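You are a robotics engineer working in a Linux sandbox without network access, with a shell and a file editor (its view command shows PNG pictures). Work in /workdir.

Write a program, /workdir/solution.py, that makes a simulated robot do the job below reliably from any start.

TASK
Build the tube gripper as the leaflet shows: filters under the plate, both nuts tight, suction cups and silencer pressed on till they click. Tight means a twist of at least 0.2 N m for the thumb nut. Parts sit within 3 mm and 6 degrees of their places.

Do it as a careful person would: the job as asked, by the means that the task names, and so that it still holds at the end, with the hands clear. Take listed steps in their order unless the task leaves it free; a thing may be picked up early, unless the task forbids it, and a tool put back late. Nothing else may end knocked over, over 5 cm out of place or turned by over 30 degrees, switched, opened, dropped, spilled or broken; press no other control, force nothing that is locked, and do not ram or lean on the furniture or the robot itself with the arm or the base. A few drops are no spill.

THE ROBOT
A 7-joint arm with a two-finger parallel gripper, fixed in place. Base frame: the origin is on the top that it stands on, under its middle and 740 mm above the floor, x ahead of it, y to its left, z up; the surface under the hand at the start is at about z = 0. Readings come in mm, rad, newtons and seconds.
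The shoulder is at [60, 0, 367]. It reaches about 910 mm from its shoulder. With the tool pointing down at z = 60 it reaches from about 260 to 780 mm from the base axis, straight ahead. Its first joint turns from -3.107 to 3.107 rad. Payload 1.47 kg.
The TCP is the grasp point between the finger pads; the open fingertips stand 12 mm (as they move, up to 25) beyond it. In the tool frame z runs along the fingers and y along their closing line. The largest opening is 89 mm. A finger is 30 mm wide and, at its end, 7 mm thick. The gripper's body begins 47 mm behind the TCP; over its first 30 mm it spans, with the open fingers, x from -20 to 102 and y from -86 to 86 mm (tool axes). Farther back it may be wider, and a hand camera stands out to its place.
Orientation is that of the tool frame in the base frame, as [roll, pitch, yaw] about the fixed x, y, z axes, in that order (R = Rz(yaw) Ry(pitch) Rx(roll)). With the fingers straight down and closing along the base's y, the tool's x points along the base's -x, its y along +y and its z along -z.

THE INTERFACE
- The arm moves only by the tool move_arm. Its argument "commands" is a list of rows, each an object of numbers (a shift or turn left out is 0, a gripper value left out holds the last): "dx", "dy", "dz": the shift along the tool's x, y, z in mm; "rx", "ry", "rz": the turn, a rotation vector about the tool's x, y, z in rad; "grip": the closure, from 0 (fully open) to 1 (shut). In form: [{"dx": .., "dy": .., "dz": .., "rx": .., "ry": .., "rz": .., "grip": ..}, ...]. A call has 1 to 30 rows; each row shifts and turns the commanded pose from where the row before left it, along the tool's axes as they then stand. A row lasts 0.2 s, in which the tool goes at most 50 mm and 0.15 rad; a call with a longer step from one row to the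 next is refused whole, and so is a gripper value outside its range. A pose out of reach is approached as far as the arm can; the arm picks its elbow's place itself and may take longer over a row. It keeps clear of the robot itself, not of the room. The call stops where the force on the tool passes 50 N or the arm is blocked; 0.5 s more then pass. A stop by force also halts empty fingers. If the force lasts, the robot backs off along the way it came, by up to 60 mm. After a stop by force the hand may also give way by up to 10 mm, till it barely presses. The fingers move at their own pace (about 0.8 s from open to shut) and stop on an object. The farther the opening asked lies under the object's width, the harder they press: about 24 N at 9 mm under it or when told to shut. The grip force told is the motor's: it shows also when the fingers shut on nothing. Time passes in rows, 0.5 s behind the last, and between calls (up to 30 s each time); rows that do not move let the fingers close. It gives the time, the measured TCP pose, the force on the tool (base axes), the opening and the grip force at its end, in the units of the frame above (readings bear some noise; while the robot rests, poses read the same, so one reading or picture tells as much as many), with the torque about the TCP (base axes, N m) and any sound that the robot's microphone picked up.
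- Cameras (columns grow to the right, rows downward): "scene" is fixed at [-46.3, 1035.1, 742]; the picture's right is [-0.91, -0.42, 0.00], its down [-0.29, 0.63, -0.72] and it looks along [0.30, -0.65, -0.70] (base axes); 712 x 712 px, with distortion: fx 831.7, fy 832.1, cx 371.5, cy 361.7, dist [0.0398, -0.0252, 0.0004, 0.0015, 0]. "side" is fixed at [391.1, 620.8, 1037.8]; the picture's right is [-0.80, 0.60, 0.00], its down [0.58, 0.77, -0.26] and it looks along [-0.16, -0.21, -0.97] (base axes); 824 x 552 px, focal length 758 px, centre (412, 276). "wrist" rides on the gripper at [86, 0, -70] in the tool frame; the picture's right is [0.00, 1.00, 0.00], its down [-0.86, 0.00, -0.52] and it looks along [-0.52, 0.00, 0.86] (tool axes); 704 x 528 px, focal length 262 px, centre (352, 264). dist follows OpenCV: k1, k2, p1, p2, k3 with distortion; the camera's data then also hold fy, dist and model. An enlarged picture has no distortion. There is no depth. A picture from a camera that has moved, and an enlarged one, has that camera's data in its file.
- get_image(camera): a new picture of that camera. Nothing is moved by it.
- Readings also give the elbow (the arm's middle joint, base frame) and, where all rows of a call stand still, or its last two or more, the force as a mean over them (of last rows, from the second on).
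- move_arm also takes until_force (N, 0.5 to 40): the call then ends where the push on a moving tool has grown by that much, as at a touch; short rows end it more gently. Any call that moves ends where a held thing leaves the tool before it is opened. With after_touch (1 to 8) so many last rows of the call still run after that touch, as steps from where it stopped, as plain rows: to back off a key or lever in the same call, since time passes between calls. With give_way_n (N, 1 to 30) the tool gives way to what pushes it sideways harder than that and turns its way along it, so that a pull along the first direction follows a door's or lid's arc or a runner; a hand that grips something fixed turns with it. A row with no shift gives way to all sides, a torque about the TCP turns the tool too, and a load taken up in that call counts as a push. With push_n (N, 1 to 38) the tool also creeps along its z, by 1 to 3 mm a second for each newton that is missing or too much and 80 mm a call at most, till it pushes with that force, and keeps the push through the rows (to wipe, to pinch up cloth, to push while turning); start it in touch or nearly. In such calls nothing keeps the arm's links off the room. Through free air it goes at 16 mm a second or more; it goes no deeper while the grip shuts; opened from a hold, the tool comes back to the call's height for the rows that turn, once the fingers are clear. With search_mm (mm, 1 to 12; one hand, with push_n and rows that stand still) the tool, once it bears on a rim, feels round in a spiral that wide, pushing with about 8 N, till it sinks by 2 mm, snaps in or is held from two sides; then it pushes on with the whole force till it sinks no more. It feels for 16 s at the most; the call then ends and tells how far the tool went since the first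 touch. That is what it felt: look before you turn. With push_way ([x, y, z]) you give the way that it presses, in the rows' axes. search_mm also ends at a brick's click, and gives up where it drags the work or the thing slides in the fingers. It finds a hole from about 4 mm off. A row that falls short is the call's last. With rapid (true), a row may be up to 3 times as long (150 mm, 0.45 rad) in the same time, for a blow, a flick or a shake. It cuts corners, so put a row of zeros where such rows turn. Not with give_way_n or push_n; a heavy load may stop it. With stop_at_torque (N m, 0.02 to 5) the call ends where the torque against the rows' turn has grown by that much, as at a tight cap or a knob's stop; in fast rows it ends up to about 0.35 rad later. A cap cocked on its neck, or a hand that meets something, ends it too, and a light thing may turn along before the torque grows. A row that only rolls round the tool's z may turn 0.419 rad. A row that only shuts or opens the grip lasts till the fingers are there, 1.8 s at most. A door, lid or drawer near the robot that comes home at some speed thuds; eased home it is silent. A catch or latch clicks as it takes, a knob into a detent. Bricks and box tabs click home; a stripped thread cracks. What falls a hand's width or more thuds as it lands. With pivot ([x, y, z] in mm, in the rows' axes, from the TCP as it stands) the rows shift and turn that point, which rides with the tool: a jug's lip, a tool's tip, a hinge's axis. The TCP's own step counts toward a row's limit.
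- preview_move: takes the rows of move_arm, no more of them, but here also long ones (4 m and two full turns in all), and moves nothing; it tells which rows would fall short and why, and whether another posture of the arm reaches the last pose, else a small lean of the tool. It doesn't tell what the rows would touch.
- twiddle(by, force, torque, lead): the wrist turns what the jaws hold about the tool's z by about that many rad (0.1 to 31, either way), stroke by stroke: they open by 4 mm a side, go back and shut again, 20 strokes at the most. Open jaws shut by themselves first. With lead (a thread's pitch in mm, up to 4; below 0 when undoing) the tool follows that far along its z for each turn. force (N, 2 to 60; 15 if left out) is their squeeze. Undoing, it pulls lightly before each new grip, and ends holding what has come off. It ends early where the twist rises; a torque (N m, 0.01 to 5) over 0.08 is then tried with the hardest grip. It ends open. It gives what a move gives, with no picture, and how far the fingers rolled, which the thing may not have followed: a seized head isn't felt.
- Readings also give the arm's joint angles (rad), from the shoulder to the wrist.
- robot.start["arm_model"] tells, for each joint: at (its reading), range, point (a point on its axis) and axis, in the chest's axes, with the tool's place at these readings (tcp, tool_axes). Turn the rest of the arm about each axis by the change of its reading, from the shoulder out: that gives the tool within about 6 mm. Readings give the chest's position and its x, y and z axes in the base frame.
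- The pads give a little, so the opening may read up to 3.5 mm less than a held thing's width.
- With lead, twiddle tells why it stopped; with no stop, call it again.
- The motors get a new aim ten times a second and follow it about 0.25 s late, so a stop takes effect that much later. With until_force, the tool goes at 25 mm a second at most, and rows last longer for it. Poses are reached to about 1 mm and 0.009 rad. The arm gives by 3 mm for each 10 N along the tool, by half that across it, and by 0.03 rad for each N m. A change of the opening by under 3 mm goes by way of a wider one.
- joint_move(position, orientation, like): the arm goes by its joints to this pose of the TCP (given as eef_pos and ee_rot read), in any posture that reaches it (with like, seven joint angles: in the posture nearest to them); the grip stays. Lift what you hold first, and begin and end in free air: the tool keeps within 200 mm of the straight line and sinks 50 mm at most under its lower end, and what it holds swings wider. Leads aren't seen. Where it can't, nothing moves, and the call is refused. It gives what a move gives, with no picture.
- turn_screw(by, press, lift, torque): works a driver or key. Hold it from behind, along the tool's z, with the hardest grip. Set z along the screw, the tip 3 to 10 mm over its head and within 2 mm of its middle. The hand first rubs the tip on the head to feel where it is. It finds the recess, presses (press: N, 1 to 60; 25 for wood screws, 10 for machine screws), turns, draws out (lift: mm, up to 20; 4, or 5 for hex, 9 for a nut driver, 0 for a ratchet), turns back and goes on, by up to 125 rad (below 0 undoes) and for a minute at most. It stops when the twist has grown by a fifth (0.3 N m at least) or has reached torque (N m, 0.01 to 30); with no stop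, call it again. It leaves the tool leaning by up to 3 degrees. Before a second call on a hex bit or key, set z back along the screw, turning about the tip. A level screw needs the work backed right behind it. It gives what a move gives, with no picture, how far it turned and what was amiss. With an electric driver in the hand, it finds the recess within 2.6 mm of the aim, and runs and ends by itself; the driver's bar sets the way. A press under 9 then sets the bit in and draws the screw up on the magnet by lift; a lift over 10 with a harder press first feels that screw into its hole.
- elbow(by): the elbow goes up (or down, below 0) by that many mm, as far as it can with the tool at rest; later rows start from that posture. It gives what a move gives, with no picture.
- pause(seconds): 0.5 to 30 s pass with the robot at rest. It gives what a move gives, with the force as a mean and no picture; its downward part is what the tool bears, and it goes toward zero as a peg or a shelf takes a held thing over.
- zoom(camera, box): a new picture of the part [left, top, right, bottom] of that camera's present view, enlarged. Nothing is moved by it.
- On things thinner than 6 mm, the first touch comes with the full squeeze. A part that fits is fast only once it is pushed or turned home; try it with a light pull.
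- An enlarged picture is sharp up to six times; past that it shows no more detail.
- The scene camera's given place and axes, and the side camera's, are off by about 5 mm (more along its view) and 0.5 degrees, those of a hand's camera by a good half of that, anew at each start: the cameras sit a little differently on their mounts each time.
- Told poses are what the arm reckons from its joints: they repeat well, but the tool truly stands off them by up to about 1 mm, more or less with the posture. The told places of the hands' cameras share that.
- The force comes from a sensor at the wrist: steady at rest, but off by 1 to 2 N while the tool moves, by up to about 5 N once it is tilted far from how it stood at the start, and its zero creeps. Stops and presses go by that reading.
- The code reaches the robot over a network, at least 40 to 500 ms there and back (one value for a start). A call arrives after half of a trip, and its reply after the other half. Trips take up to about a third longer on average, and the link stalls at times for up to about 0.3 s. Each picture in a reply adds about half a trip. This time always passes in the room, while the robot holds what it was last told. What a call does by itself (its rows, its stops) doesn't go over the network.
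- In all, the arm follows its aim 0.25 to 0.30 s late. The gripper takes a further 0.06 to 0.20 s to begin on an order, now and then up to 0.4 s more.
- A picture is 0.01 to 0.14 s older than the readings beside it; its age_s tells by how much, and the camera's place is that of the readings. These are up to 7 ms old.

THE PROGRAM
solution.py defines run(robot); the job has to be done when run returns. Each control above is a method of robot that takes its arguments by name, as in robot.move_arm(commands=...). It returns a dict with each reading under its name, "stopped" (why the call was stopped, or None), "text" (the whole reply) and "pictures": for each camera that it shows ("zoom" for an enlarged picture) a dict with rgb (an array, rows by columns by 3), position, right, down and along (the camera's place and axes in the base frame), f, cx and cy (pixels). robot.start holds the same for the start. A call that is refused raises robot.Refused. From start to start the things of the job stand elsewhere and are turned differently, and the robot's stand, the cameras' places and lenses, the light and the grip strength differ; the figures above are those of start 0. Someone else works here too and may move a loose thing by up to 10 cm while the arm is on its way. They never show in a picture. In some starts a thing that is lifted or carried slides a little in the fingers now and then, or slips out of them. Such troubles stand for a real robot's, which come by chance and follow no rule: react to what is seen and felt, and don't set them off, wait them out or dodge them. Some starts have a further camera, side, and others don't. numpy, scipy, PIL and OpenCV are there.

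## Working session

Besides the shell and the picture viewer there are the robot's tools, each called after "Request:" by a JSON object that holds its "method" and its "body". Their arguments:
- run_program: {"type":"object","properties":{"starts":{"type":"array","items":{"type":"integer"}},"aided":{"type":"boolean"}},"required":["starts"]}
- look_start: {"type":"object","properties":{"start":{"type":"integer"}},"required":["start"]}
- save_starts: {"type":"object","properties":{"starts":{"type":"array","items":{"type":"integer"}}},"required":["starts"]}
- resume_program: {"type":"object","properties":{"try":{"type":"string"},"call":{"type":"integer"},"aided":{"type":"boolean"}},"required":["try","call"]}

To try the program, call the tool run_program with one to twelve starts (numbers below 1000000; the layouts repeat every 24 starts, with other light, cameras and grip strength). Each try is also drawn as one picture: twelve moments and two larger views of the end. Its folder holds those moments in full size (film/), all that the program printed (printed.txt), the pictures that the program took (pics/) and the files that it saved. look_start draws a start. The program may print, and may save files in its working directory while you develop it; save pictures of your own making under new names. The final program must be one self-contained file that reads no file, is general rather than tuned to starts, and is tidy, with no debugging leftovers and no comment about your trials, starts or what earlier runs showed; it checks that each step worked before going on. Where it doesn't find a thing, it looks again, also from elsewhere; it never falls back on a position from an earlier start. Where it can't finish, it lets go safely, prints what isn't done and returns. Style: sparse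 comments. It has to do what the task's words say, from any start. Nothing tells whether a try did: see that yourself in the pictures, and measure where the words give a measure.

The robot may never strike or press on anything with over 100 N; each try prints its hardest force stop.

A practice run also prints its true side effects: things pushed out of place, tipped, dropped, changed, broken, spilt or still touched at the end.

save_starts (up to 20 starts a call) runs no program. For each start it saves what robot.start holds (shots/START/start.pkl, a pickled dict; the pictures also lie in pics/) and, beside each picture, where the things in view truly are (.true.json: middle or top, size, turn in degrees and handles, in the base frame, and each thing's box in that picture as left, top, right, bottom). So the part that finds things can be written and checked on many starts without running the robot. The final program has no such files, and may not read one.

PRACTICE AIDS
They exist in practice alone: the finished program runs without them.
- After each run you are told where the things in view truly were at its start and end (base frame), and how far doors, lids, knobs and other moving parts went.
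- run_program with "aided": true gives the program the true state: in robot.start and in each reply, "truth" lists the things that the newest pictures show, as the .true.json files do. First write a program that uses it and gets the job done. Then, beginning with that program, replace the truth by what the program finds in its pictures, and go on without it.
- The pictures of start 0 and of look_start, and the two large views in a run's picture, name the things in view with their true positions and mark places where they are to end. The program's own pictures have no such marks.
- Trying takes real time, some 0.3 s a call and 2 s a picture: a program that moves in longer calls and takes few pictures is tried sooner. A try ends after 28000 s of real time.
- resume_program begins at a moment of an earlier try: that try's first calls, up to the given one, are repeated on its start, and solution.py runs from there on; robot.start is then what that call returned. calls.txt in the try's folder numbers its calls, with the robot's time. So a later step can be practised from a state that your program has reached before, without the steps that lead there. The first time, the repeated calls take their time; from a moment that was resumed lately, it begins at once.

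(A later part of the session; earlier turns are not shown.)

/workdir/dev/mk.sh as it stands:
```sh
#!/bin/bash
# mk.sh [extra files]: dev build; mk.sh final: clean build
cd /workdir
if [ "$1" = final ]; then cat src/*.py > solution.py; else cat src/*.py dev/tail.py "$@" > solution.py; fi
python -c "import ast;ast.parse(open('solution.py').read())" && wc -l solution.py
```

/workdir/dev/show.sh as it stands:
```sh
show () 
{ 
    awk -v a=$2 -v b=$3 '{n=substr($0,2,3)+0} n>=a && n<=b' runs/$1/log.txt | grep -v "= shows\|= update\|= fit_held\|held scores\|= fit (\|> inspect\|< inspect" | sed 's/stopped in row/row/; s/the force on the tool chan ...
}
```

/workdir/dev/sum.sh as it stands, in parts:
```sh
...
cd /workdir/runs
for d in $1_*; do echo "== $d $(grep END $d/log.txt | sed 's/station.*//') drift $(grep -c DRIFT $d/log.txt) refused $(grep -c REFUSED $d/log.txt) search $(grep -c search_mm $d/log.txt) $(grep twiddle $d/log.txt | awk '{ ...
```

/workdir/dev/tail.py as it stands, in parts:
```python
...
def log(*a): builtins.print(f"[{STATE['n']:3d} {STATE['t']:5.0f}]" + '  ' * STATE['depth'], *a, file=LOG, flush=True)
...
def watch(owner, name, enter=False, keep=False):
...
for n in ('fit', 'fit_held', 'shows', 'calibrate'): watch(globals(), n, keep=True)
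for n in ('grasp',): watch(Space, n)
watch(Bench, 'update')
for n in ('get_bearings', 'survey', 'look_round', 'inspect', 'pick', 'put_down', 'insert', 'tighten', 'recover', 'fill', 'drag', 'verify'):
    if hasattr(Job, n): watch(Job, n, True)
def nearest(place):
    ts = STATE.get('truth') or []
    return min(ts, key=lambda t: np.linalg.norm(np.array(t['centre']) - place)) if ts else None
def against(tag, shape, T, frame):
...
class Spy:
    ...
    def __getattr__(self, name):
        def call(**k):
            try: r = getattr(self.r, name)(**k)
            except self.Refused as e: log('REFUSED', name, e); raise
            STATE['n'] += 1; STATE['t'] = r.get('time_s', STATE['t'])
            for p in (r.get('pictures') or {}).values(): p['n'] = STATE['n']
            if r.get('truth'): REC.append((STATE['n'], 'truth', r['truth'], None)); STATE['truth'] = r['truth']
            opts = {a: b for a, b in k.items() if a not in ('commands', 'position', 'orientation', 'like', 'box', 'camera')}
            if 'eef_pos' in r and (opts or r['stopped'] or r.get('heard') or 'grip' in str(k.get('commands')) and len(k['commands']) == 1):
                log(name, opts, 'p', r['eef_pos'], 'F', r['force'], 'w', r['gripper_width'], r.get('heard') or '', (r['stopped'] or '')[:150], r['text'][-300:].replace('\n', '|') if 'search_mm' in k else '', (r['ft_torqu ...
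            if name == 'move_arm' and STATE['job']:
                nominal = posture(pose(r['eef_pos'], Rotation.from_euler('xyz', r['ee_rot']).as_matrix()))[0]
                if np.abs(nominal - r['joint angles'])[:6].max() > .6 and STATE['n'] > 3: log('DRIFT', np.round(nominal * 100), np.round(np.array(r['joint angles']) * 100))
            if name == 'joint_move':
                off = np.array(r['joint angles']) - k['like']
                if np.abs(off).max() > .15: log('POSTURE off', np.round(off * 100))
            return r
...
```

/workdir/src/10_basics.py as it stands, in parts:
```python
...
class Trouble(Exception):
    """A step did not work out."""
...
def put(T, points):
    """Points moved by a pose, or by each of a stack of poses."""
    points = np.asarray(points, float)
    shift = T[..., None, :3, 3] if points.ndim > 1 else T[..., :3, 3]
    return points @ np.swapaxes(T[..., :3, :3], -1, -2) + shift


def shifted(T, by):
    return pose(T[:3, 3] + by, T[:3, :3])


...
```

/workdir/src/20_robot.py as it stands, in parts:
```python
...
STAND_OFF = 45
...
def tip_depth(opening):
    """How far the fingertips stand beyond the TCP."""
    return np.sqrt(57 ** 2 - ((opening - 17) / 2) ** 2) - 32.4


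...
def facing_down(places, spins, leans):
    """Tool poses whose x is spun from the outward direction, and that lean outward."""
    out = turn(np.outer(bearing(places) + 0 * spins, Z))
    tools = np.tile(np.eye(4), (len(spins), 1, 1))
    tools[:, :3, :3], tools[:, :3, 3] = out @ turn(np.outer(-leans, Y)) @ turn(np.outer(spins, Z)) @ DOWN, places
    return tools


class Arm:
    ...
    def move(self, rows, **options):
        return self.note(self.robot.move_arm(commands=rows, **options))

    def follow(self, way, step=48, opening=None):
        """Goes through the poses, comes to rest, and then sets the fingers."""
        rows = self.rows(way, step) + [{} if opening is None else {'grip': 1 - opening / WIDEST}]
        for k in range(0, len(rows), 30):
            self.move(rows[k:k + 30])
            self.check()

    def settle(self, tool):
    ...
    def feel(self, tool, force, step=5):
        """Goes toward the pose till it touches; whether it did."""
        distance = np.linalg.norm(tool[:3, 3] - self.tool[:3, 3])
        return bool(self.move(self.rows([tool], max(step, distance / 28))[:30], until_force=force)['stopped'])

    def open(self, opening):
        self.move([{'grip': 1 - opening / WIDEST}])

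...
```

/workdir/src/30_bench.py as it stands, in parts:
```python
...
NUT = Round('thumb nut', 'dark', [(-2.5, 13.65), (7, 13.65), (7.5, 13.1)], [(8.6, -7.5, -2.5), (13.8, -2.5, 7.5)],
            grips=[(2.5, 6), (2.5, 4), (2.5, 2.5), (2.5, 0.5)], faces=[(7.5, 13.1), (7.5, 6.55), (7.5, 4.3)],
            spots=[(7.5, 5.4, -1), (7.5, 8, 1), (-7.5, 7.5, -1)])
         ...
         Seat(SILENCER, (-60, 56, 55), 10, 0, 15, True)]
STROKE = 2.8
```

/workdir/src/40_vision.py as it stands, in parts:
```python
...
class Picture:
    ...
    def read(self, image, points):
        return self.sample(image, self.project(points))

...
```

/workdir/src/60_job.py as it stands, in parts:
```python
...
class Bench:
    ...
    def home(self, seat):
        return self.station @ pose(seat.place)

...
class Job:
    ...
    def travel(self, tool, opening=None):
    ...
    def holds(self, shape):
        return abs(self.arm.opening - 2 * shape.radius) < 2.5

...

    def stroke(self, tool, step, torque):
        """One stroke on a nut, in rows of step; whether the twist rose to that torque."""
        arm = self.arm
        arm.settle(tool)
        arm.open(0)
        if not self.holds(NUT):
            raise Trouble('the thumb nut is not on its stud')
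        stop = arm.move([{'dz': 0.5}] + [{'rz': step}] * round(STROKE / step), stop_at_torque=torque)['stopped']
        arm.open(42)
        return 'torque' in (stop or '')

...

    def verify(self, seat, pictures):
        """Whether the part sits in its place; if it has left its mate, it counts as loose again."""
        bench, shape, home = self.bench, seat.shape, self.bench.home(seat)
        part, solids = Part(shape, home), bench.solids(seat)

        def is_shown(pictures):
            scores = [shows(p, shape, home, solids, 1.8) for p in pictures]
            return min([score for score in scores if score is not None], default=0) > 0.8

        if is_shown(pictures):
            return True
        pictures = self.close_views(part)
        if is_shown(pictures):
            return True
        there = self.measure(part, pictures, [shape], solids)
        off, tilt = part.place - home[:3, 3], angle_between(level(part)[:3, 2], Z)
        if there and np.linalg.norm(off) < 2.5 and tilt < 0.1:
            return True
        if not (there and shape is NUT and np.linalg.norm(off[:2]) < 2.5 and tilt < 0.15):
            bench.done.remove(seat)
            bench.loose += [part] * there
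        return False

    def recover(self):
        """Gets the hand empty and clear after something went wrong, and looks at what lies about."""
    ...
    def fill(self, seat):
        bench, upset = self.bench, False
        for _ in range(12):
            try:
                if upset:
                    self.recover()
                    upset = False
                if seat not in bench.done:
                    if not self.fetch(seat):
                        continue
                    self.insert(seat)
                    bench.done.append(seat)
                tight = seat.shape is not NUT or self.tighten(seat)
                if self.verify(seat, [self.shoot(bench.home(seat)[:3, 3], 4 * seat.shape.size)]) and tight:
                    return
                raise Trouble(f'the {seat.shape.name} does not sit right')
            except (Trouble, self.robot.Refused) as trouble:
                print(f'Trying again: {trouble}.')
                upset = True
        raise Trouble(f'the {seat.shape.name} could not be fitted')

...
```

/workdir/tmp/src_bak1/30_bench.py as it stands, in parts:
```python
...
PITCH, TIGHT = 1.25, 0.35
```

```bash
cd /workdir; cat src/40_vision.py src/50_fit.py src/55_spot.py
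```

```text
# ---------------------------------------------------------------- pictures

def ramp(value, off, on):
    return np.clip((value - off) / (on - off), 0, 1)


def log_colour(rgb):
    return np.log(cv2.GaussianBlur(rgb.astype(np.float32), (0, 0), 0.8) + 4)


def mat_colour(rgb):
    """The green bench mat's colour in a wide picture: the yardstick for all other colours."""
    log = log_colour(rgb).reshape(-1, 3)
    return np.median(log[log[:, 1] - (log[:, 0] + log[:, 2]) / 2 > 0.2], 0)


class Picture:
    def __init__(self, data, mat, hand=(), mount=np.zeros(6)):
        self.rgb, self.mat, self.hand = data['rgb'], mat, list(hand)
        self.told = pose(data['position'], np.column_stack([data['right'], data['down'], data['along']]))
        self.f = np.array([data['f'], data.get('fy', data['f'])])
        self.middle = np.array([data['cx'], data['cy']]) - 0.5
        self.bulge = data.get('dist', (0, 0))
        self.size = np.array(self.rgb.shape[1::-1])
        self.remount(mount)

    def remount(self, mount):
        camera = self.told @ pose(mount[:3], turn(mount[3:]))
        self.mount, self.eye, self.axes = mount, camera[:3, 3], camera[:3, :3]

    def moved(self, T):
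        other = copy(self)
        other.told, other.hand = T @ self.told, moved(self.hand, T)
        other.remount(self.mount)
        return other

    @cached_property
    def colours(self):
        """For each colour, how surely each pixel has it."""
        log = log_colour(self.rgb) - self.mat
        light, red, blue = log[..., 1], log[..., 0] - log[..., 1] - 0.33, log[..., 2] - log[..., 1] - 0.19
        green = ramp(red + blue, -0.16, -0.32) * ramp(np.maximum(red, blue), 0.1, 0) * ramp(light, -2.1, -1.7)
        plain = (1 - green) * np.maximum(ramp(np.abs(red - blue), 0.5, 0.3), ramp(log.max(-1), -1.2, -1.6))
        return dict(green=green, dark=plain * ramp(light, 0.2, -0.6), grey=plain * ramp(light, -1.1, -0.7),
                    white=plain * ramp(light, -0.3, 0.3),
                    blue=ramp(blue - red, 0.45, 0.85) * ramp(blue, 0.25, 0.55), bronze=ramp(red - blue, 0.4, 0.8))

    @cached_property
    def smooth(self):
        return cv2.GaussianBlur(np.sqrt(self.rgb.astype(np.float32) + 4) * 16, (0, 0), 1.0)

    def project(self, points):
        seen = (points - self.eye) @ self.axes
        flat = seen[..., :2] / np.maximum(seen[..., 2:], 1)
        if self.bulge[0]:
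            r2 = np.minimum((flat ** 2).sum(-1, keepdims=True), 1)
            flat = flat * (1 + self.bulge[0] * r2 + self.bulge[1] * r2 ** 2)
        return flat * self.f + self.middle

    def sample(self, image, pixels):
        flat = pixels.reshape(-1, 2).astype(np.float32)
        padded = np.pad(flat, ((0, -len(flat) % 256), (0, 0))).reshape(-1, 256, 2)
        values = cv2.remap(image.astype(np.float32, copy=False), padded, None, cv2.INTER_LINEAR)
        return values.reshape(-1, *image.shape[2:])[:len(flat)].reshape(pixels.shape[:-1] + image.shape[2:])

    def read(self, image, points):
        return self.sample(image, self.project(points))

    def sees(self, points, solids=()):
        pixels = self.project(points)
        inside = (pixels > 2).all(-1) & (pixels < self.size - 3).all(-1)
        inside[inside] = ~hidden([*self.hand, *solids], self.eye, points[inside])
        return inside


def fused(pictures, colour, points, solids=()):
    """How far the pictures that see each point agree on its colour, from -1 to 1."""
    total, count = 0, 0.4
    for picture in pictures:
        seen = picture.sees(points, solids)
        total, count = total + seen * (2 * picture.read(picture.colours[colour], points) - 1), count + seen
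    return total / count


def top_of(solid, inset=3):
    (x, y, z), (a, b, c) = solid.frame[:3, 3], solid.half
    return patch(x - a + inset, x + a - inset, y - b + inset, y + b - inset, z + c)


def round_about(solid):
    points = top_of(solid, -30) * [1, 1, 0]
    return points[solid.distance(points) > 8]


def best_match(pictures, marks, reach, turns, middle=np.zeros(3), cell=5):
    """The place and turn on the bench at which groups of points (colour, weight, points) show their colours best."""
    size = int(max(np.abs(points[:, :2]).sum(1).max() for _, _, points in marks) / cell) + 1
    line = np.arange(-reach // cell - size, reach // cell + size + 1) * cell
    levels = {(colour, points[0, 2]) for colour, _, points in marks}
    maps = {(colour, z): fused(pictures, colour, grid(line, line, [z]) + middle).reshape(len(line), -1).astype(np.float32)
            for colour, z in levels}
    found = []
    for angle in turns:
        kernels = {key: np.zeros((2 * size + 1,) * 2, np.float32) for key in maps}
        for colour, weight, points in marks:
            cells = np.round((points @ turn(angle * Z).T)[:, :2] / cell).astype(int) + size
            np.add.at(kernels[colour, points[0, 2]], tuple(cells.T), weight / len(points))
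        score = sum(cv2.matchTemplate(maps[key], kernels[key], cv2.TM_CCORR) for key in maps)
        i, j = np.unravel_index(score.argmax(), score.shape)
        found.append((score[i, j], pose(middle + [line[i + size], line[j + size], 0], turn(angle * Z))))
    score, T = max(found, key=lambda f: f[0])
    return T, score / sum(abs(weight) for _, weight, _ in marks)


STATION_MARKS = [
    ('white', 1, top_of(BOARD)), ('green', 1, round_about(BOARD)), ('grey', 1, top_of(FIXTURES[0])),
    ('green', -0.5, top_of(REST) * [1, 1, 0]), ('green', 0.5, round_about(REST)),
    ('green', 0.5, patch(-110, 110, 100, 130, 0)), ('green', 0.5, patch(-110, 110, -130, -100, 0))]
LEAFLET_MARKS = [
    ('green', 1, patch(-230, 230, 101, 125, 0)), ('green', -1, patch(-205, 205, 70, 93, 0)),
    ('grey', 1, patch(-205, 205, 70, 75, 50)), ('grey', -0.2, patch(216, 240, 70, 75, 50)),
    ('grey', -0.2, patch(-240, -216, 70, 75, 50))]
PARCEL_MARKS = [
    ('bronze', 1, patch(-155, 155, -80, 80, 55)), ('bronze', 1, patch(-155, 155, 60, 82, 0)),
    ('green', 1, patch(-170, 170, 90, 112, 0)), ('bronze', -0.2, patch(168, 190, -80, 80, 55)),
    ('bronze', -0.2, patch(-190, -168, -80, 80, 55))]


# ---------------------------------------------------------------- fitting shapes to pictures

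def search(score, start, spread, count=500, rounds=6):
    """The best-scoring pose about start, by ever narrower clouds of guesses."""
    rng, best = np.random.default_rng(0), np.zeros((1, 6))
    for k in range(rounds):
        width = 0.55 ** k
        steps = best[rng.integers(len(best), size=count)] + rng.normal(size=(count, 6)) * spread * width
        steps[:len(best)] = best
        scores = score(nudged(start, steps), width)
        best = steps[np.argsort(-scores)[:count // 40]]
    return nudged(start, best[0]), scores.max()


def unexplained(picture, colour, solids):
    """Per pixel 1 for the colour, -1 for another, and 0 where a known thing accounts for it."""
    known = np.zeros(picture.rgb.shape[:2], np.uint8)
    for solid in [*picture.hand, *solids]:
        if solid.colour == colour:
            points = solid.skin(60)
            points = points[(points - picture.eye) @ picture.axes[:, 2] > 20]
            if len(points):
                cv2.fillConvexPoly(known, cv2.convexHull(picture.project(points).astype(np.int32)), 1)
    return np.minimum(2 * picture.colours[colour] - 1, 1 - cv2.dilate(known, np.ones((3, 3))).astype(np.float32))


def evidence(picture, shape, middle, solids):
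    """As unexplained, and 0 too where something stands in front of the shape."""
    cells = grid(np.arange(2, picture.size[1], 4), np.arange(2, picture.size[0], 4))[:, ::-1]
    rays = unit(np.column_stack([(cells - picture.middle) / picture.f, np.ones(len(cells))])) @ picture.axes.T
    depth = np.linalg.norm(middle - picture.eye) - shape.size
    near = [s for s in [*picture.hand, *solids] if s.distance(np.linspace(picture.eye, middle, 20)).min() < 2 * shape.size]
    covered = hidden(near, picture.eye, picture.eye + depth * rays).reshape(-1, len(range(2, picture.size[0], 4)))
    return unexplained(picture, shape.colour, solids) * (1 - cv2.resize(covered.astype(np.float32), tuple(picture.size)))


def shows(picture, shape, T, solids, gap=1.6):
    """The share of the shape's outline that the picture has at pose T; None if it can't tell."""
    points, normals, counts = (v[0] for v in shape.outline(T[None], picture.eye))
    image = unexplained(picture, shape.colour, solids)
    inner, outer = (picture.read(image, points + side * gap * normals) for side in (-1, 1))
    clear = counts & (np.abs(outer) > 0.05) & picture.sees(points - gap * normals + 2 * unit(picture.eye - points), solids)
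    return ramp(inner - outer, 0.2, 0.8)[clear].mean() if clear.sum() > 0.25 * counts.sum() else None


def agreement(shape, pictures, maps, T, gap):
    """How well each pose explains the pictures, up to 1: the colour within the outline and none just outside."""
    total = 0
    for picture, image in zip(pictures, maps):
        points, normals, counts = shape.outline(T, picture.eye)
        step = picture.read(image, points - gap * normals) - picture.read(image, points + gap * normals)
        score, weight = (step * counts).sum(1) / counts.sum(1), 2.0
        for spots, facing, sign in shape.spots:
            shown = dot(T[:, :3, :3] @ facing, unit(picture.eye - T[:, :3, 3])) > 0.2 if facing.any() else 1
            score = score + 0.6 * shown * sign * picture.read(image, put(T, spots)).mean(1)
            weight = weight + 0.6 * shown
        total = total + score / weight
    return total / len(pictures)


def snap(picture, points, normals, reach, inside=None):
    """The edges in the picture within reach (mm) of model edges: pixels, normals, and which were found."""
    pixels = picture.project(points)
    along = unit(picture.project(points + 0.1 * np.cross(normals, points - picture.eye) / 200) - pixels)
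    across = along[:, ::-1] * [1, -1]
    across *= np.sign(dot(across, picture.project(points + 0.1 * normals) - pixels))[:, None]
    reach = max(reach * picture.f[0] / np.linalg.norm(points - picture.eye, axis=1).mean(), 1.5)
    steps = np.arange(-np.ceil(reach) - 2, np.ceil(reach) + 2.1, 0.5)
    probes = pixels[:, None] + steps[:, None] * across[:, None]
    profile = sum(picture.sample(picture.smooth, probes + k * along[:, None]) for k in (-1.5, 0, 1.5)) / 3
    slope = np.linalg.norm(np.gradient(profile, axis=1), axis=2) * 2
    merit = np.minimum(slope, 12 + 0.2 * slope) * np.exp(-(steps / reach) ** 2)
    if inside is not None:
        drop = picture.sample(inside, probes - 3 * across[:, None]) - picture.sample(inside, probes + 3 * across[:, None])
        merit *= ramp(drop, 0.3, 1.2)
    merit = merit[:, 1:-1] * (slope[:, 1:-1] >= slope[:, 2:]) * (slope[:, 1:-1] > slope[:, :-2])
    rows, peak = np.arange(len(points)), merit.argmax(1) + 1
    before, top, after = (slope[rows, peak + k] for k in (-1, 0, 1))
    offset = steps[peak] + np.clip(0.25 * (before - after) / np.minimum(before - 2 * top + after, -1e-6), -0.5, 0.5)
    return pixels + offset[:, None] * across, across, (merit.max(1) > 0.5) & (top > 2.5)


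def face_lines(lines, T, eye):
    shown = [(put(T, p), n @ T[:3, :3].T) for p, n, facing in lines if dot(T[:3, :3] @ facing, unit(eye - T[:3, 3])) > 0.3]
    if not shown:
        return np.zeros((0, 3)), np.zeros((0, 3))
    points, normals = map(np.vstack, zip(*shown))
    along = np.cross(T[:3, 2], normals)
    seen = unit(np.cross(along, points - eye))
    return points, seen * np.sign(dot(seen, normals))[:, None]


def match_edges(picture, T, points, normals, reach, solids, inside=None):
    """Model points (in the frame T) with the picture's edges that go with them."""
    seen = picture.sees(points + 2 * unit(picture.eye - points), solids)
    if not seen.any():
        return np.zeros((0, 3)), np.zeros((0, 2)), np.zeros((0, 2))
    pixels, across, found = snap(picture, points[seen], normals[seen], reach, inside)
    return put(np.linalg.inv(T), points[seen][found]), pixels[found], across[found]


def misses(picture, T, match):
    """How far, in mm, the model's edges stand from the picture's."""
    points = put(T, match[0])
    return dot(picture.project(points) - match[1], match[2]) * ((points - picture.eye) @ picture.axes[:, 2]) / picture.f[0]


def tamed(errors, scale=0.25):
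    return np.sign(errors) * np.sqrt(np.log1p((errors / scale) ** 2))


def refine(shape, pictures, maps, prior, doubt, solids):
    """The pose within about doubt of prior that lays the shape's edges on the pictures'."""
    T = prior
    for reach in (1.6, 1.0, 0.7):
        matches = []
        for picture, image in zip(pictures, maps):
            points, normals, counts = (v[0] for v in shape.outline(T[None], picture.eye))
            matches.append((picture, match_edges(picture, T, points[counts], normals[counts], reach, solids, image)))
            matches.append((picture, match_edges(picture, T, *face_lines(shape.lines, T, picture.eye), reach, solids)))

        def errors(step):
            U = nudged(T, step)
            off = np.r_[U[:3, 3] - prior[:3, 3], turn_of(U[:3, :3] @ prior[:3, :3].T)]
            return np.concatenate([tamed(misses(p, U, m), reach / 3) for p, m in matches] + [off / doubt])

        T = nudged(T, least_squares(errors, np.zeros(6), x_scale=[1, 1, 1, 0.02, 0.02, 0.02], max_nfev=15).x)
    return T


def rough_fit(shape, pictures, maps, starts, spread, count=500, gap=0.7):
    def score(T, width):
        return agreement(shape, pictures, maps, T, gap + 3 * width)

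    return max((search(score, start, spread, count) for start in starts), key=lambda found: found[1])


def fit(shape, pictures, starts, spread, solids=()):
    """The shape's pose in the pictures, sought about each of the starts, and how well it agrees with them."""
    maps = [evidence(p, shape, starts[0][:3, 3], solids) for p in pictures]
    T = rough_fit(shape, pictures, maps, starts, spread)[0]
    T = refine(shape, pictures, maps, T, np.array(spread) / 3 + 0.003, solids)
    return T, agreement(shape, pictures, maps, T[None], 1.0)[0]


def contrast(picture, points, normals, gap, most):
    """How much the picture changes across edges, up to 1."""
    inner, outer = (picture.read(picture.smooth, points + side * gap * normals) for side in (-1, 1))
    change = np.linalg.norm(inner - outer, axis=-1)
    return change / (change + most)


def fit_held(shape, picture, T, solids):
    """A held part's pose in the tool's frame, where it was at T unless it has slid between the pads."""
    maps = [evidence(picture, shape, T[:3, 3], solids)]
    rim, across = face_lines(shape.lines, T, picture.eye)
    points, _, counts = (v[0] for v in shape.outline(T[None], picture.eye))
    points, rim = np.vstack([points, rim]), put(np.linalg.inv(T), rim)
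    usable = np.r_[counts, np.ones(len(rim), bool)] & picture.sees(points + 2 * unit(picture.eye - points), solids)
    usable &= np.abs(points[:, 1]) < (np.inf if shape is PLATE else shape.radius - 1)

    def score(U, width):
        points, normals, _ = shape.outline(U, picture.eye)
        points, normals = np.hstack([points, put(U, rim)]), np.hstack([normals, np.tile(across, (len(U), 1, 1))])
        sharp = contrast(picture, points[:, usable], normals[:, usable], 0.2 + shape.size / 250 + 1.5 * width, 25).mean(1)
        return sharp + width * agreement(shape, [picture], maps, U, 0.7 + 3 * width)

    if usable.sum() < 12:
        log('held scores none')
        return T
    stayed = refine(shape, [picture], maps, T, np.array([0.4, 0.3, 0.4, 0.01, 0.02, 0.01]), solids)
    slid = max((search(score, T, [3.5, 0.5, 3.5, 0.005, spin, 0.005], 800, 7) for spin in (0.02, 0.15)), key=lambda found: found[1])[0]
    slid = refine(shape, [picture], maps, slid, np.array([1, 0.3, 1, 0.01, 0.03, 0.01]), solids)
    scores = score(np.array([stayed, slid]), 0)
    log('held scores', (scores * 100).round(), brief(stayed), brief(slid))
    return slid if scores[1] > 1.25 * scores[0] else stayed


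def calibrate(pictures, station):
    """The station's pose and the hand camera's place on its mount, from views of the bare body."""
    def sharpness(picture, T, gap):
        points, normals = (np.vstack([edge[k] for edge in BODY_LINES]) for k in (0, 1))
        return contrast(picture, put(T, points), normals @ np.swapaxes(T[:, :3, :3], 1, 2), gap, 40).mean(1)

    def station_at(x):
        return nudged(station, np.r_[x[6:8], 0, 0, 0, x[8]])

    def errors(x):
        for picture in pictures:
            picture.remount(x[:6])
        return np.concatenate([tamed(misses(p, station_at(x), m)) for p, m in zip(pictures, matches)] + [x[:3] / 2, x[3:6] / 0.004])

    poses = [search(lambda T, width: sharpness(p, T, 0.6 + 4 * width), station, [7, 7, 3, 0, 0, 0.025], 900)[0] for p in pictures]
    x = np.zeros(9)
    for reach in (1.5, 1.5, 1.0, 0.7):
        matches = [match_edges(p, T, *face_lines(BODY_LINES, T, p.eye), reach, ()) for p, T in zip(pictures, poses)]
        x = least_squares(errors, x, x_scale=[1, 1, 1, 0.004, 0.004, 0.004, 1, 1, 0.01]).x
        poses = [station_at(x)] * len(pictures)
    errors(x)
    close = [(np.abs(misses(p, poses[0], m)) < 0.4).sum() for p, m in zip(pictures, matches)]
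    return poses[0], x[:6], min(close) / sum(len(edge[0]) for edge in BODY_LINES)


# ---------------------------------------------------------------- finding loose parts

@dataclass(eq=False)
class Part:
    shape: object
    T: np.ndarray
    quality: float = 1.0
    failures: int = 0
    measured: bool = False

    @property
    def place(self):
        return self.T[:3, 3]

    @property
    def solids(self):
        return moved(self.shape.solids, self.T)


def attitudes(place):
    """Upright, upside down and lying."""
    lying = [turn(k * np.pi / 2 * Z) @ turn(np.pi / 2 * X) for k in range(4)]
    return [pose(place, axes) for axes in (np.eye(3), turn(np.pi * X), *lying)]


def blobs(pictures, maps, points, solids):
    """The middles of small clumps of points on whose colour the pictures agree, clearest first."""
    votes = np.array([p.read(image, points) for p, image in zip(pictures, maps)])
    lively = (votes > 0.3).sum(0) >= 2
    points, votes = points[lively], votes[:, lively]
    if not len(points):
        return []
    seen = np.array([p.sees(points, solids) for p in pictures])
    score = (votes * seen).sum(0) / (seen.sum(0) + 0.5) * ((votes * seen > 0.3).sum(0) >= 2) * (gaps(solids, points) > 2)
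    points, score = points[score > 0.2], score[score > 0.2]
    found = []
    while len(found) < 25 and score.any():
        middle = points[score.argmax()]
        for _ in range(3):
            near = np.linalg.norm((points - middle)[:, :2], axis=1) < 11
            middle = np.average(points[near], 0, score[near] ** 2 + 1e-9)
        if score[near].sum() > 3:
            found.append(middle)
        score[score.argmax()] = 0
        score[np.linalg.norm((points - middle)[:, :2], axis=1) < 18] = 0
    return found


def spot_rounds(pictures, shapes, points, solids):
    """Parts of these shapes, which share a colour, among the points."""
    maps = {p: unexplained(p, shapes[0].colour, solids) for p in pictures}
    parts = []
    for middle in blobs(pictures, list(maps.values()), points, solids):
        shown = [p for p in pictures if p.sees(middle + ring(6, 3, 6), solids).mean() > 0.7]
        shown = sorted(shown, key=lambda p: np.linalg.norm(p.eye - middle))[:4]
        if len(shown) > 1:
            fits = [Part(shape, *rough_fit(shape, shown, [maps[p] for p in shown], attitudes(middle)[::2], [4, 4, 5, 0.4, 0.4, 0.4], 120, 2))
                    for shape in shapes]
            parts.append(max(fits, key=lambda part: part.quality))
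    return parts


def spot_plate(pictures, station, solids):
    maps = {p: unexplained(p, PLATE.colour, solids) for p in pictures}
    cell, rows, columns = 5, np.arange(-700, 700, 5), np.arange(-350, 450, 5)
    points = put(station, grid(rows, columns, [24]))
    seen = np.array([p.sees(points, [s for s in solids if s.half.max() > 50]) for p in pictures])
    votes = np.array([p.read(maps[p], points) for p in pictures])
    plan = ((votes * seen).sum(0) / (seen.sum(0) + 0.5)).reshape(len(rows), -1).astype(np.float32)
    offsets, found = grid(*[np.arange(-28, 29) * cell] * 2, [0]), []
    for angle in np.arange(0, np.pi, 0.08):
        distance = Solid(pose(axes=turn(angle * Z)), PLATE.half).distance(offsets).reshape(57, 57)
        inner, outer = distance <= -4, (distance > 6) & (distance < 22)
        score = cv2.filter2D(plan, -1, (inner / inner.sum() - outer / outer.sum()) / 2)
        found.append((score.max(), pose(points[score.argmax()], station[:3, :3] @ turn(angle * Z))))
    T = max(found, key=lambda f: f[0])[1]
    shown = sorted(pictures, key=lambda p: -p.sees(put(T, PLATE.skin + 8 * Z), solids).mean().round(1) + np.linalg.norm(p.eye - T[:3, 3]) / 2000)[:3]
    return Part(PLATE, *rough_fit(PLATE, shown, [maps[p] for p in shown], [T], [9, 9, 9, 0.2, 0.2, 0.08], 800, 2.5))
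```

```bash
cd /workdir; python - <<'E'
p='src/60_job.py'; s=open(p).read()
s=s.replace("""                    self.recover()
                    upset = False
""","""                    self.recover()
                    if seat in bench.done:
                        self.verify(seat, [])
                    upset = False
""")
open(p,'w').write(s)
E
dev/mk.sh; cp -r src tmp/src_bak2; source dev/show.sh; show 031_start50 0 999 220 | tail -40
```

```text
1634 solution.py
[ 17 442] move_arm {} p [304.8, 500.3, 96.4] F [0.1, -0.2, -0.1] w 26.8 
[ 18 445] move_arm {'stop_at_torque': 0.1} p [304.7, 500.4, 95.8] F [0.4, -0.6, -0.2] w 26.8 ([0.19, 0.09, -0.04], 26.1, 1.026)
[ 19 446] move_arm {} p [304.7, 500.4, 95.8] F [-0.1, -0.5, -0.1] w 42.0 
[ 23 454] move_arm {} p [305.1, 500.1, 96.8] F [-0.1, -0.2, 0.0] w 27.6 
[ 24 456] move_arm {'stop_at_torque': 0.1} p [304.6, 500.2, 96.2] F [-0.8, -0.6, -0.2] w 27.6 ([0.07, 0.02, -0.01], 26.5, 1.033)
[ 25 457] move_arm {} p [304.7, 500.2, 96.2] F [0.0, -0.3, -0.1] w 42.4 
[ 29 465] move_arm {} p [304.8, 500.0, 96.9] F [-0.3, -0.8, 0.1] w 27.6 
[ 30 467] move_arm {'stop_at_torque': 0.1} p [305.0, 500.2, 96.6] F [-2.3, -2.3, -0.1] w 27.6 ([0.06, -0.01, 0.0], 25.9, 1.028)
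[ 31 468] move_arm {} p [305.8, 500.1, 96.7] F [0.0, -0.2, 0.0] w 42.4 
[ 35 476] move_arm {} p [305.7, 499.7, 96.5] F [-0.6, -1.2, 0.1] w 27.2 
[ 36 478] move_arm {'stop_at_torque': 0.1} p [303.8, 500.4, 95.9] F [-3.5, -0.5, -0.1] w 27.2 ([-0.02, 0.0, -0.02], 25.7, 1.025)
[ 37 480] move_arm {} p [305.6, 500.3, 96.2] F [0.0, -0.3, 0.0] w 42.0 
[ 41 488] move_arm {} p [305.0, 500.2, 97.4] F [0.0, -0.9, 2.4] w 27.6 
[ 42 490] move_arm {'stop_at_torque': 0.1} p [304.7, 500.3, 96.8] F [0.4, -0.2, 0.2] w 27.6 ([0.17, 0.06, -0.04], 25.9, 1.023)
[ 43 491] move_arm {} p [304.7, 500.2, 96.7] F [-0.1, -0.3, 0.0] w 41.6 
[ 47 499] move_arm {} p [304.9, 500.1, 97.2] F [0.2, -0.2, 0.2] w 27.6 
[ 48 501] move_arm {'stop_at_torque': 0.1} p [304.5, 500.2, 96.6] F [-0.2, 0.1, 0.0] w 27.6 ([0.11, 0.05, -0.04], 26.4, 1.023)
[ 49 503] move_arm {} p [304.6, 500.2, 96.6] F [0.2, -0.3, -0.1] w 42.4 
[ 51 509] move_arm {} p [304.9, 500.2, 96.8] F [0.2, 0.0, -0.1] w 27.2 
[ 52 511] move_arm {'stop_at_torque': 0.1} p [304.7, 500.2, 96.2] F [-0.3, -1.6, 1.0] w 27.2 ([0.14, 0.04, 0.01], 25.8, 1.012)
[ 53 512] move_arm {} p [304.8, 500.2, 96.2] F [0.0, -0.4, -0.1] w 42.0 
[ 57 520] move_arm {} p [305.6, 499.4, 96.8] F [0.6, 0.4, -0.1] w 28.0 
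[ 58 522] move_arm {'stop_at_torque': 0.1} p [304.0, 500.4, 96.3] F [-2.0, 0.6, -0.2] w 28.0 ([0.04, 0.02, 0.01], 25.6, 1.025)
[ 59 524] move_arm {} p [305.9, 499.6, 96.7] F [-0.1, -0.4, -0.1] w 41.6 
[ 63 532] move_arm {} p [305.6, 499.7, 97.5] F [0.0, -0.1, 0.0] w 27.6 
[ 64 534] move_arm {'stop_at_torque': 0.1} p [304.0, 500.3, 96.8] F [-1.3, 0.6, -0.3] w 27.6 ([0.16, 0.11, 0.01], 26.3, 1.026)
[ 65 535] move_arm {} p [305.1, 499.8, 96.7] F [-0.2, 0.0, -0.2] w 42.4 
[ 69 542] move_arm {} p [304.5, 500.4, 96.9] F [0.6, 0.7, -0.2] w 27.2 
[ 70 545] move_arm {'stop_at_torque': 0.1} p [305.0, 500.2, 96.5] F [-0.6, -1.0, -0.1] w 27.2 ([0.21, -0.1, -0.04], 25.9, 1.028)
[ 71 546] move_arm {} p [304.4, 500.6, 96.5] F [-0.2, -0.3, -0.2] w 42.4 
[ 75 554] move_arm {} p [305.5, 499.9, 96.6] F [0.3, 0.6, -0.2] w 28.0 
[ 76 556] move_arm {'stop_at_torque': 0.1} p [304.1, 500.6, 95.9] F [-2.6, -1.2, -0.2] w 28.0 ([0.17, 0.07, -0.02], 26.3, 1.035)
[ 77 558] move_arm {} p [305.6, 499.7, 96.9] F [-0.1, -0.3, -0.2] w 41.6 
[ 81 566] move_arm {} p [305.4, 499.9, 97.1] F [-0.7, -1.3, 0.6] w 27.6 
[ 82 568] move_arm {'stop_at_torque': 0.1} p [305.0, 500.7, 97.0] F [1.0, 1.8, -0.3] w 27.2 row 7: the torque grew by the amount asked; the commanded pose is now the measured one ([0.11, 0.04, -0.12], 25.6, -0.159)
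[ 83 569] move_arm {} p [304.4, 499.9, 97.0] F [-0.2, -0.4, -0.2] w 42.4 
[ 86 574] move_arm {} p [305.1, 500.1, 96.6] F [-0.3, -0.9, 1.2] w 27.6 
[ 87 576] move_arm {'stop_at_torque': 0.32} p [305.1, 499.9, 96.5] F [-0.5, -0.6, 0.3] w 27.2 row 8: the torque grew by the amount asked; the commanded pose is now the measured one ([0.06, 0.0, -0.21], 26.3, -0.916)
[ 88 578] move_arm {} p [305.1, 499.9, 96.4] F [-0.3, -0.4, -0.1] w 42.4 
[ 89 579] < tighten -> True 
```

```bash
cd /workdir; cat tmp/tw.py; cut -c1-220 runs/029_start50/log.txt | tail -60; cat runs/029_start50/printed.txt | tail -30
```

```text
def run(robot):
    arm = Arm(Spy(robot))
    job = Job.__new__(Job); job.arm, job.robot, job.held = arm, arm.robot, None; STATE['job'] = job
    job.bench = Bench(); job.bench.backdrop = STAND
    job.bench.station = pose([*(arm.tool[:2, 3]), 0]); 
    arm.follow([shifted(arm.tool, 45 * Z)])
    builtins.print(job.tighten(Seat(NUT, (0, 0, 75.5), 16, 9, 4)))
    builtins.print(''.join(l[:11] + l[l.index(' p '):][:230].replace('the commanded pose is now the measured one','') for l in open('log.txt') if 'stop_at' in l))
start [ 110.   63.    1.  187.   -1.   64. -149.] [304.8 501.2  98.3] 543.0 None None [0.07, 0.01, -0.02] 0.1 42.0 None 
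soft [127.  64. -16. 187.  18.  64.  52.] [304.9 500.2  97.1] 581.1 6.283 6 [0.07, 0.0, -0.02] 0.1 42.0 None the twist at the wrist rose to the torque asked for
back [  89.   65.   24.  187.  -23.   65. -123.] [304.9 500.1  96.8] 584.7 None None [0.08, -0.04, -0.02] 0.0 41.6 None 
shut [  89.   65.   24.  187.  -23.   65. -123.] [304.8 500.5  96.8] 585.9 None None [0.11, -0.05, -0.02] 25.9 27.6 None 
step [  90.   65.   23.  187.  -22.   65. -120.] [304.9 500.5  96.8] 586.6 None None [0.19, -0.02, 0.02] 25.6 27.2 None 
step [  90.   64.   23.  187.  -21.   65. -116.] [304.9 500.5  96.8] 587.4 None None [0.04, 0.02, 0.03] 25.8 27.2 None 
step [  91.   64.   22.  187.  -21.   64. -112.] [304.9 500.5  96.8] 588.2 None None [0.01, 0.02, 0.06] 25.1 27.2 None 
step [  92.   64.   21.  187.  -20.   64. -109.] [304.8 500.5  96.8] 589.0 None None [0.02, 0.04, 0.06] 26.3 27.2 None 
step [  92.   64.   20.  187.  -19.   64. -105.] [304.8 500.6  96.8] 589.8 None None [0.13, -0.06, 0.1] 26.0 27.2 None 
step [  93.   64.   20.  187.  -18.   64. -102.] [304.9 500.5  96.8] 590.6 None None [0.14, 0.0, 0.11] 25.7 27.2 None 
step [ 94.  64.  19. 188. -18.  64. -99.] [304.8 500.5  96.8] 591.4 None None [0.08, 0.02, 0.1] 25.9 27.2 None 
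step [ 94.  64.  18. 188. -17.  64. -95.] [304.8 500.6  96.8] 592.1 None None [0.07, 0.0, 0.2] 25.4 27.2 None 
step [ 96.  64.  16. 188. -15.  64. -85.] [304.8 500.6  96.8] 593.3 None None [0.1, -0.02, 0.28] 25.6 27.2 None 
step [ 98.  64.  14. 187. -13.  64. -75.] [304.6 500.8  96.8] 594.5 None None [0.04, 0.06, 0.26] 26.1 27.2 None 
step [100.  63.  12. 188. -10.  63. -64.] [305.1 499.8  96.6] 595.7 None None [0.08, 0.04, 0.23] 25.9 28.0 None 
step [102.  63.  10. 188.  -8.  63. -53.] [304.9 500.2  96.8] 596.9 None None [0.06, -0.01, 0.18] 25.3 28.0 None 
step [104.  63.   7. 188.  -6.  63. -42.] [304.9 500.1  96.7] 598.0 None None [0.11, -0.04, 0.1] 26.0 27.6 None 
step [107.  63.   5. 188.  -4.  63. -32.] [304.9 500.4  96.8] 599.2 None None [0.13, 0.02, 0.23] 25.8 26.8 None 
open [106.  63.   5. 187.  -4.  64. -32.] [304.7 499.9  97.3] 600.4 None None [0.06, 0.0, -0.01] 0.0 42.4 None 
```

```bash
cd /workdir; ls runs/028_start48; head -c 1500 runs/028_start48/calls.txt; grep -h twiddle runs/028_start4[89]/log.txt | cut -c1-250 | head; grep -l grasp_force runs/028_start48/* 2>/dev/null
```

```text
calls.txt
film
film.png
log.pkl
log.txt
pics
printed.txt
solution.py
1 3.9 s joint_move
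2 4.2 s get_image
3 8.2 s joint_move
4 8.5 s get_image
5 11.1 s joint_move
6 11.4 s get_image
7 14.5 s joint_move
8 14.8 s zoom
9 18.7 s joint_move
10 18.9 s zoom
11 22.0 s joint_move
12 22.3 s zoom
13 26.7 s joint_move
14 26.9 s zoom
15 30.4 s joint_move
16 30.7 s get_image
17 35.0 s joint_move
18 35.2 s get_image
19 38.9 s joint_move
20 39.1 s get_image
21 41.6 s joint_move
22 41.9 s get_image
23 45.5 s joint_move
24 45.8 s get_image
25 49.6 s joint_move
26 49.8 s get_image
27 58.9 s joint_move
28 61.5 s joint_move
29 61.7 s zoom
30 66.4 s joint_move
31 66.7 s zoom
32 69.8 s move_arm
33 72.8 s joint_move
34 73.9 s move_arm
35 75.1 s move_arm
36 76.2 s move_arm
37 76.5 s zoom
38 79.4 s move_arm
39 80.8 s move_arm
40 83.5 s move_arm
41 85.8 s joint_move
42 87.2 s move_arm
43 87.5 s zoom
44 89.2 s move_arm
45 90.3 s move_arm
46 91.5 s move_arm
47 94.0 s move_arm
48 95.3 s move_arm
49 96.8 s move_arm
50 97.0 s zoom
51 98.8 s move_arm
52 102.6 s joint_move
53 102.8 s zoom
54 106.2 s joint_move
55 106.5 s zoom
56 109.7 s move_arm
57 111.1 s joint_move
58 112.2 s move_arm
59 113.4 s move_arm
60 114.6 s move_arm
61 114.9 s zoom
62 117.8 s move_arm
63 119.1 s move_arm
64 121.7 s move_arm
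65 123.6 s joint_move
66 124.7 s move_arm
67 124.9 s zoom
68 126.6 s move_arm
69 127.8 s move_arm
70 129.0 s move_arm
71 131.7 s move_arm
72 132.8 s move_arm
73 134.3 s move_arm
74 134.5 s zoom
75 136.2 s move_arm
76 137.9 s joint_move
77 138.2 s zoom
78 142.2 s joint_move
79 142.[164   336]     twiddle {'by': 15.707963267948966, 'lead': 1.25, 'torque': 0.35} p [304.4, 300.1, 101.4] F [0.4, -0.1, 0.2] w 42.0    15.708
[169   398]     twiddle {'by': 15.707963267948966, 'lead': 1.25, 'torque': 0.35} p [305.3, 299.9, 97.6] F [0.4, -0.1, -0.1] w 42.0    15.708
[174   436]     twiddle {'by': 15.707963267948966, 'lead': 1.25, 'torque': 0.35} p [304.7, 300.3, 96.1] F [0.0, -0.2, -0.1] w 42.4  the twist at the wrist rose to the torque asked for  7.33
[201   534]     twiddle {'by': 15.707963267948966, 'lead': 1.25, 'torque': 0.35} p [304.4, 499.9, 101.2] F [0.3, -0.5, -0.2] w 41.2    15.708
[208   598]     twiddle {'by': 15.707963267948966, 'lead': 1.25, 'torque': 0.35} p [304.5, 500.2, 97.1] F [0.3, -0.5, -0.4] w 41.2    15.708
[215   638]     twiddle {'by': 15.707963267948966, 'lead': 1.25, 'torque': 0.35} p [304.1, 500.1, 94.5] F [0.2, -0.2, -0.4] w 41.2  the twist at the wrist rose to the torque asked for  6.266
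[144   333]     twiddle {'by': 15.707963267948966, 'lead': 1.25, 'torque': 0.35} p [305.3, 250.6, 100.9] F [0.0, 0.1, 0.2] w 41.6    15.708
[148   395]     twiddle {'by': 15.707963267948966, 'lead': 1.25, 'torque': 0.35} p [304.7, 250.7, 98.4] F [0.0, 0.2, 0.0] w 41.2    15.708
[154   434]     twiddle {'by': 15.707963267948966, 'lead': 1.25, 'torque': 0.35} p [305.5, 249.9, 96.6] F [0.3, 0.0, 0.2] w 41.2  the twist at the wrist rose to the torque asked for  6.423
[182   537]     twiddle {'by': 15.707963267948966, 'lead': 1.25, 'torque': 0.35} p [304.7, 449.9, 101.7] F [0.3, 0.1, 0.4] w 41.2    15.708
```

```bash
cd /workdir; python - <<'E'
p='src/60_job.py'; s=open(p).read()
a=s.index("    def stroke(self"); b=s.index("    def verify(self")
s=s[:a]+'''    def wring(self):
        """Turns on in small steps, each read at rest; the greatest twist that the nut bore."""
        most = 0
        for _ in range(20):
            most = max(most, self.arm.move([{'rz': 0.08}])['ft_torque'][2] - self.zero)
            if most > TIGHT + 0.07:
                break
        return most

    def tighten(self, seat):
        """Runs the nut down its stud, stroke by stroke, and turns it tight; whether it is."""
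        arm, twist = self.arm, 0
        place = put(self.bench.home(seat), [0, 0, tip_depth(2 * NUT.radius) - 3])
        tool = facing_down(place, np.array([STROKE / 2]), np.zeros(1))[0]
        self.travel(shifted(tool, STAND_OFF * Z), 42)
        if arm.feel(tool, 6):
            raise Trouble('the fingers touched something')
        for _ in range(24):
            arm.settle(tool)
            self.zero = arm.reply['ft_torque'][2]
            arm.open(0)
            if not self.holds(NUT):
                raise Trouble('the thumb nut is not on its stud')
            if arm.move([{'dz': 0.5}] + [{'rz': STROKE / 7}] * 7, stop_at_torque=0.1)['stopped']:
                twist = self.wring()
            arm.open(42)
            if twist > TIGHT + 0.02:
                break
        arm.follow([shifted(arm.tool, STAND_OFF * Z)], 25)
        return twist > TIGHT + 0.02

'''+s[b:]
open(p,'w').write(s)
E
```

```text
(no output)
```

```bash
cd /workdir; python - <<'E'
p='src/60_job.py'; s=open(p).read()
a=s.index("    def wring(self"); b=s.index("    def verify(self")
s=s[:a]+'''    def stroke(self, tool):
        """Turns the nut, and once it meets the plate on in small steps; the greatest twist read at rest."""
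        arm, twist = self.arm, 0
        arm.settle(tool)
        zero = arm.reply['ft_torque'][2]
        arm.open(0)
        if not self.holds(NUT):
            raise Trouble('the thumb nut is not on its stud')
        if arm.move([{'dz': 0.5}] + [{'rz': STROKE / 7}] * 7, stop_at_torque=0.1)['stopped']:
            for _ in range(20):
                twist = max(twist, arm.move([{'rz': 0.08}])['ft_torque'][2] - zero)
                if twist > 1.35 * TIGHT:
                    break
        arm.open(42)
        return twist

    def tighten(self, seat):
        """Runs the nut down its stud; whether it ends tight."""
        place = put(self.bench.home(seat), [0, 0, tip_depth(2 * NUT.radius) - 3])
        tool = facing_down(place, np.array([STROKE / 2]), np.zeros(1))[0]
        self.travel(shifted(tool, STAND_OFF * Z), 42)
        if self.arm.feel(tool, 6):
            raise Trouble('the fingers touched something')
        tight = any(self.stroke(tool) > 1.12 * TIGHT for _ in range(24))
        self.arm.follow([shifted(self.arm.tool, STAND_OFF * Z)], 25)
        return tight

'''+s[b:]
open(p,'w').write(s)
p='src/30_bench.py'; s=open(p).read()
s=s.replace("STROKE = 2.8\n","STROKE = 2.8  # rad\nTIGHT = 0.2  # N m\n")
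open(p,'w').write(s)
p='dev/tail.py'; s=open(p).read()
s=s.replace("'insert', 'tighten',","'insert', 'tighten',")
s=s.replace("for n in ('grasp',): watch(Space, n)","for n in ('grasp',): watch(Space, n)\n_stroke = Job.stroke\ndef _st(self, tool):\n    r = _stroke(self, tool)\n    if r: log('TWIST', round(r, 2), 'grip', STATE.get('grip'), 'steps', STATE.get('steps'))\n    return r\nJob.stroke = _st")
s=s.replace("            opts = {a: b","            if 'stop_at_torque' in k: STATE['grip'], STATE['steps'] = r['grasp_force'], []\n            if k.get('commands') == [{'rz': 0.08}]: STATE['steps'].append(r['ft_torque'][2])\n            opts = {a: b")
open(p,'w').write(s)
p='dev/sum.sh'; s=open(p).read()
import re
a=s.index("$(grep twiddle"); b=s.index('"; grep "PRINT')
s=s[:a]+"$(grep TWIST $d/log.txt | sed 's/.*TWIST//; s/steps.*//' | tr -d '\\n')"+s[b:]
open(p,'w').write(s)
E
cat dev/sum.sh; dev/mk.sh
```

```text
#!/bin/bash
# sum.sh PREFIX: incidents of a batch
cd /workdir/runs
for d in $1_*; do echo "== $d $(grep END $d/log.txt | sed 's/station.*//') drift $(grep -c DRIFT $d/log.txt) refused $(grep -c REFUSED $d/log.txt) search $(grep -c search_mm $d/log.txt) $(grep TWIST $d/log.txt | sed 's/.*TWIST//; s/steps.*//' | tr -d '\n')"; grep "PRINT\|Error" $d/log.txt | grep -v "is built" | sed 's/PRINT//; s/Trying again: //; s/; the commanded.*//; s/  */ /g' | cut -c1-130; done
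1647 solution.py
```

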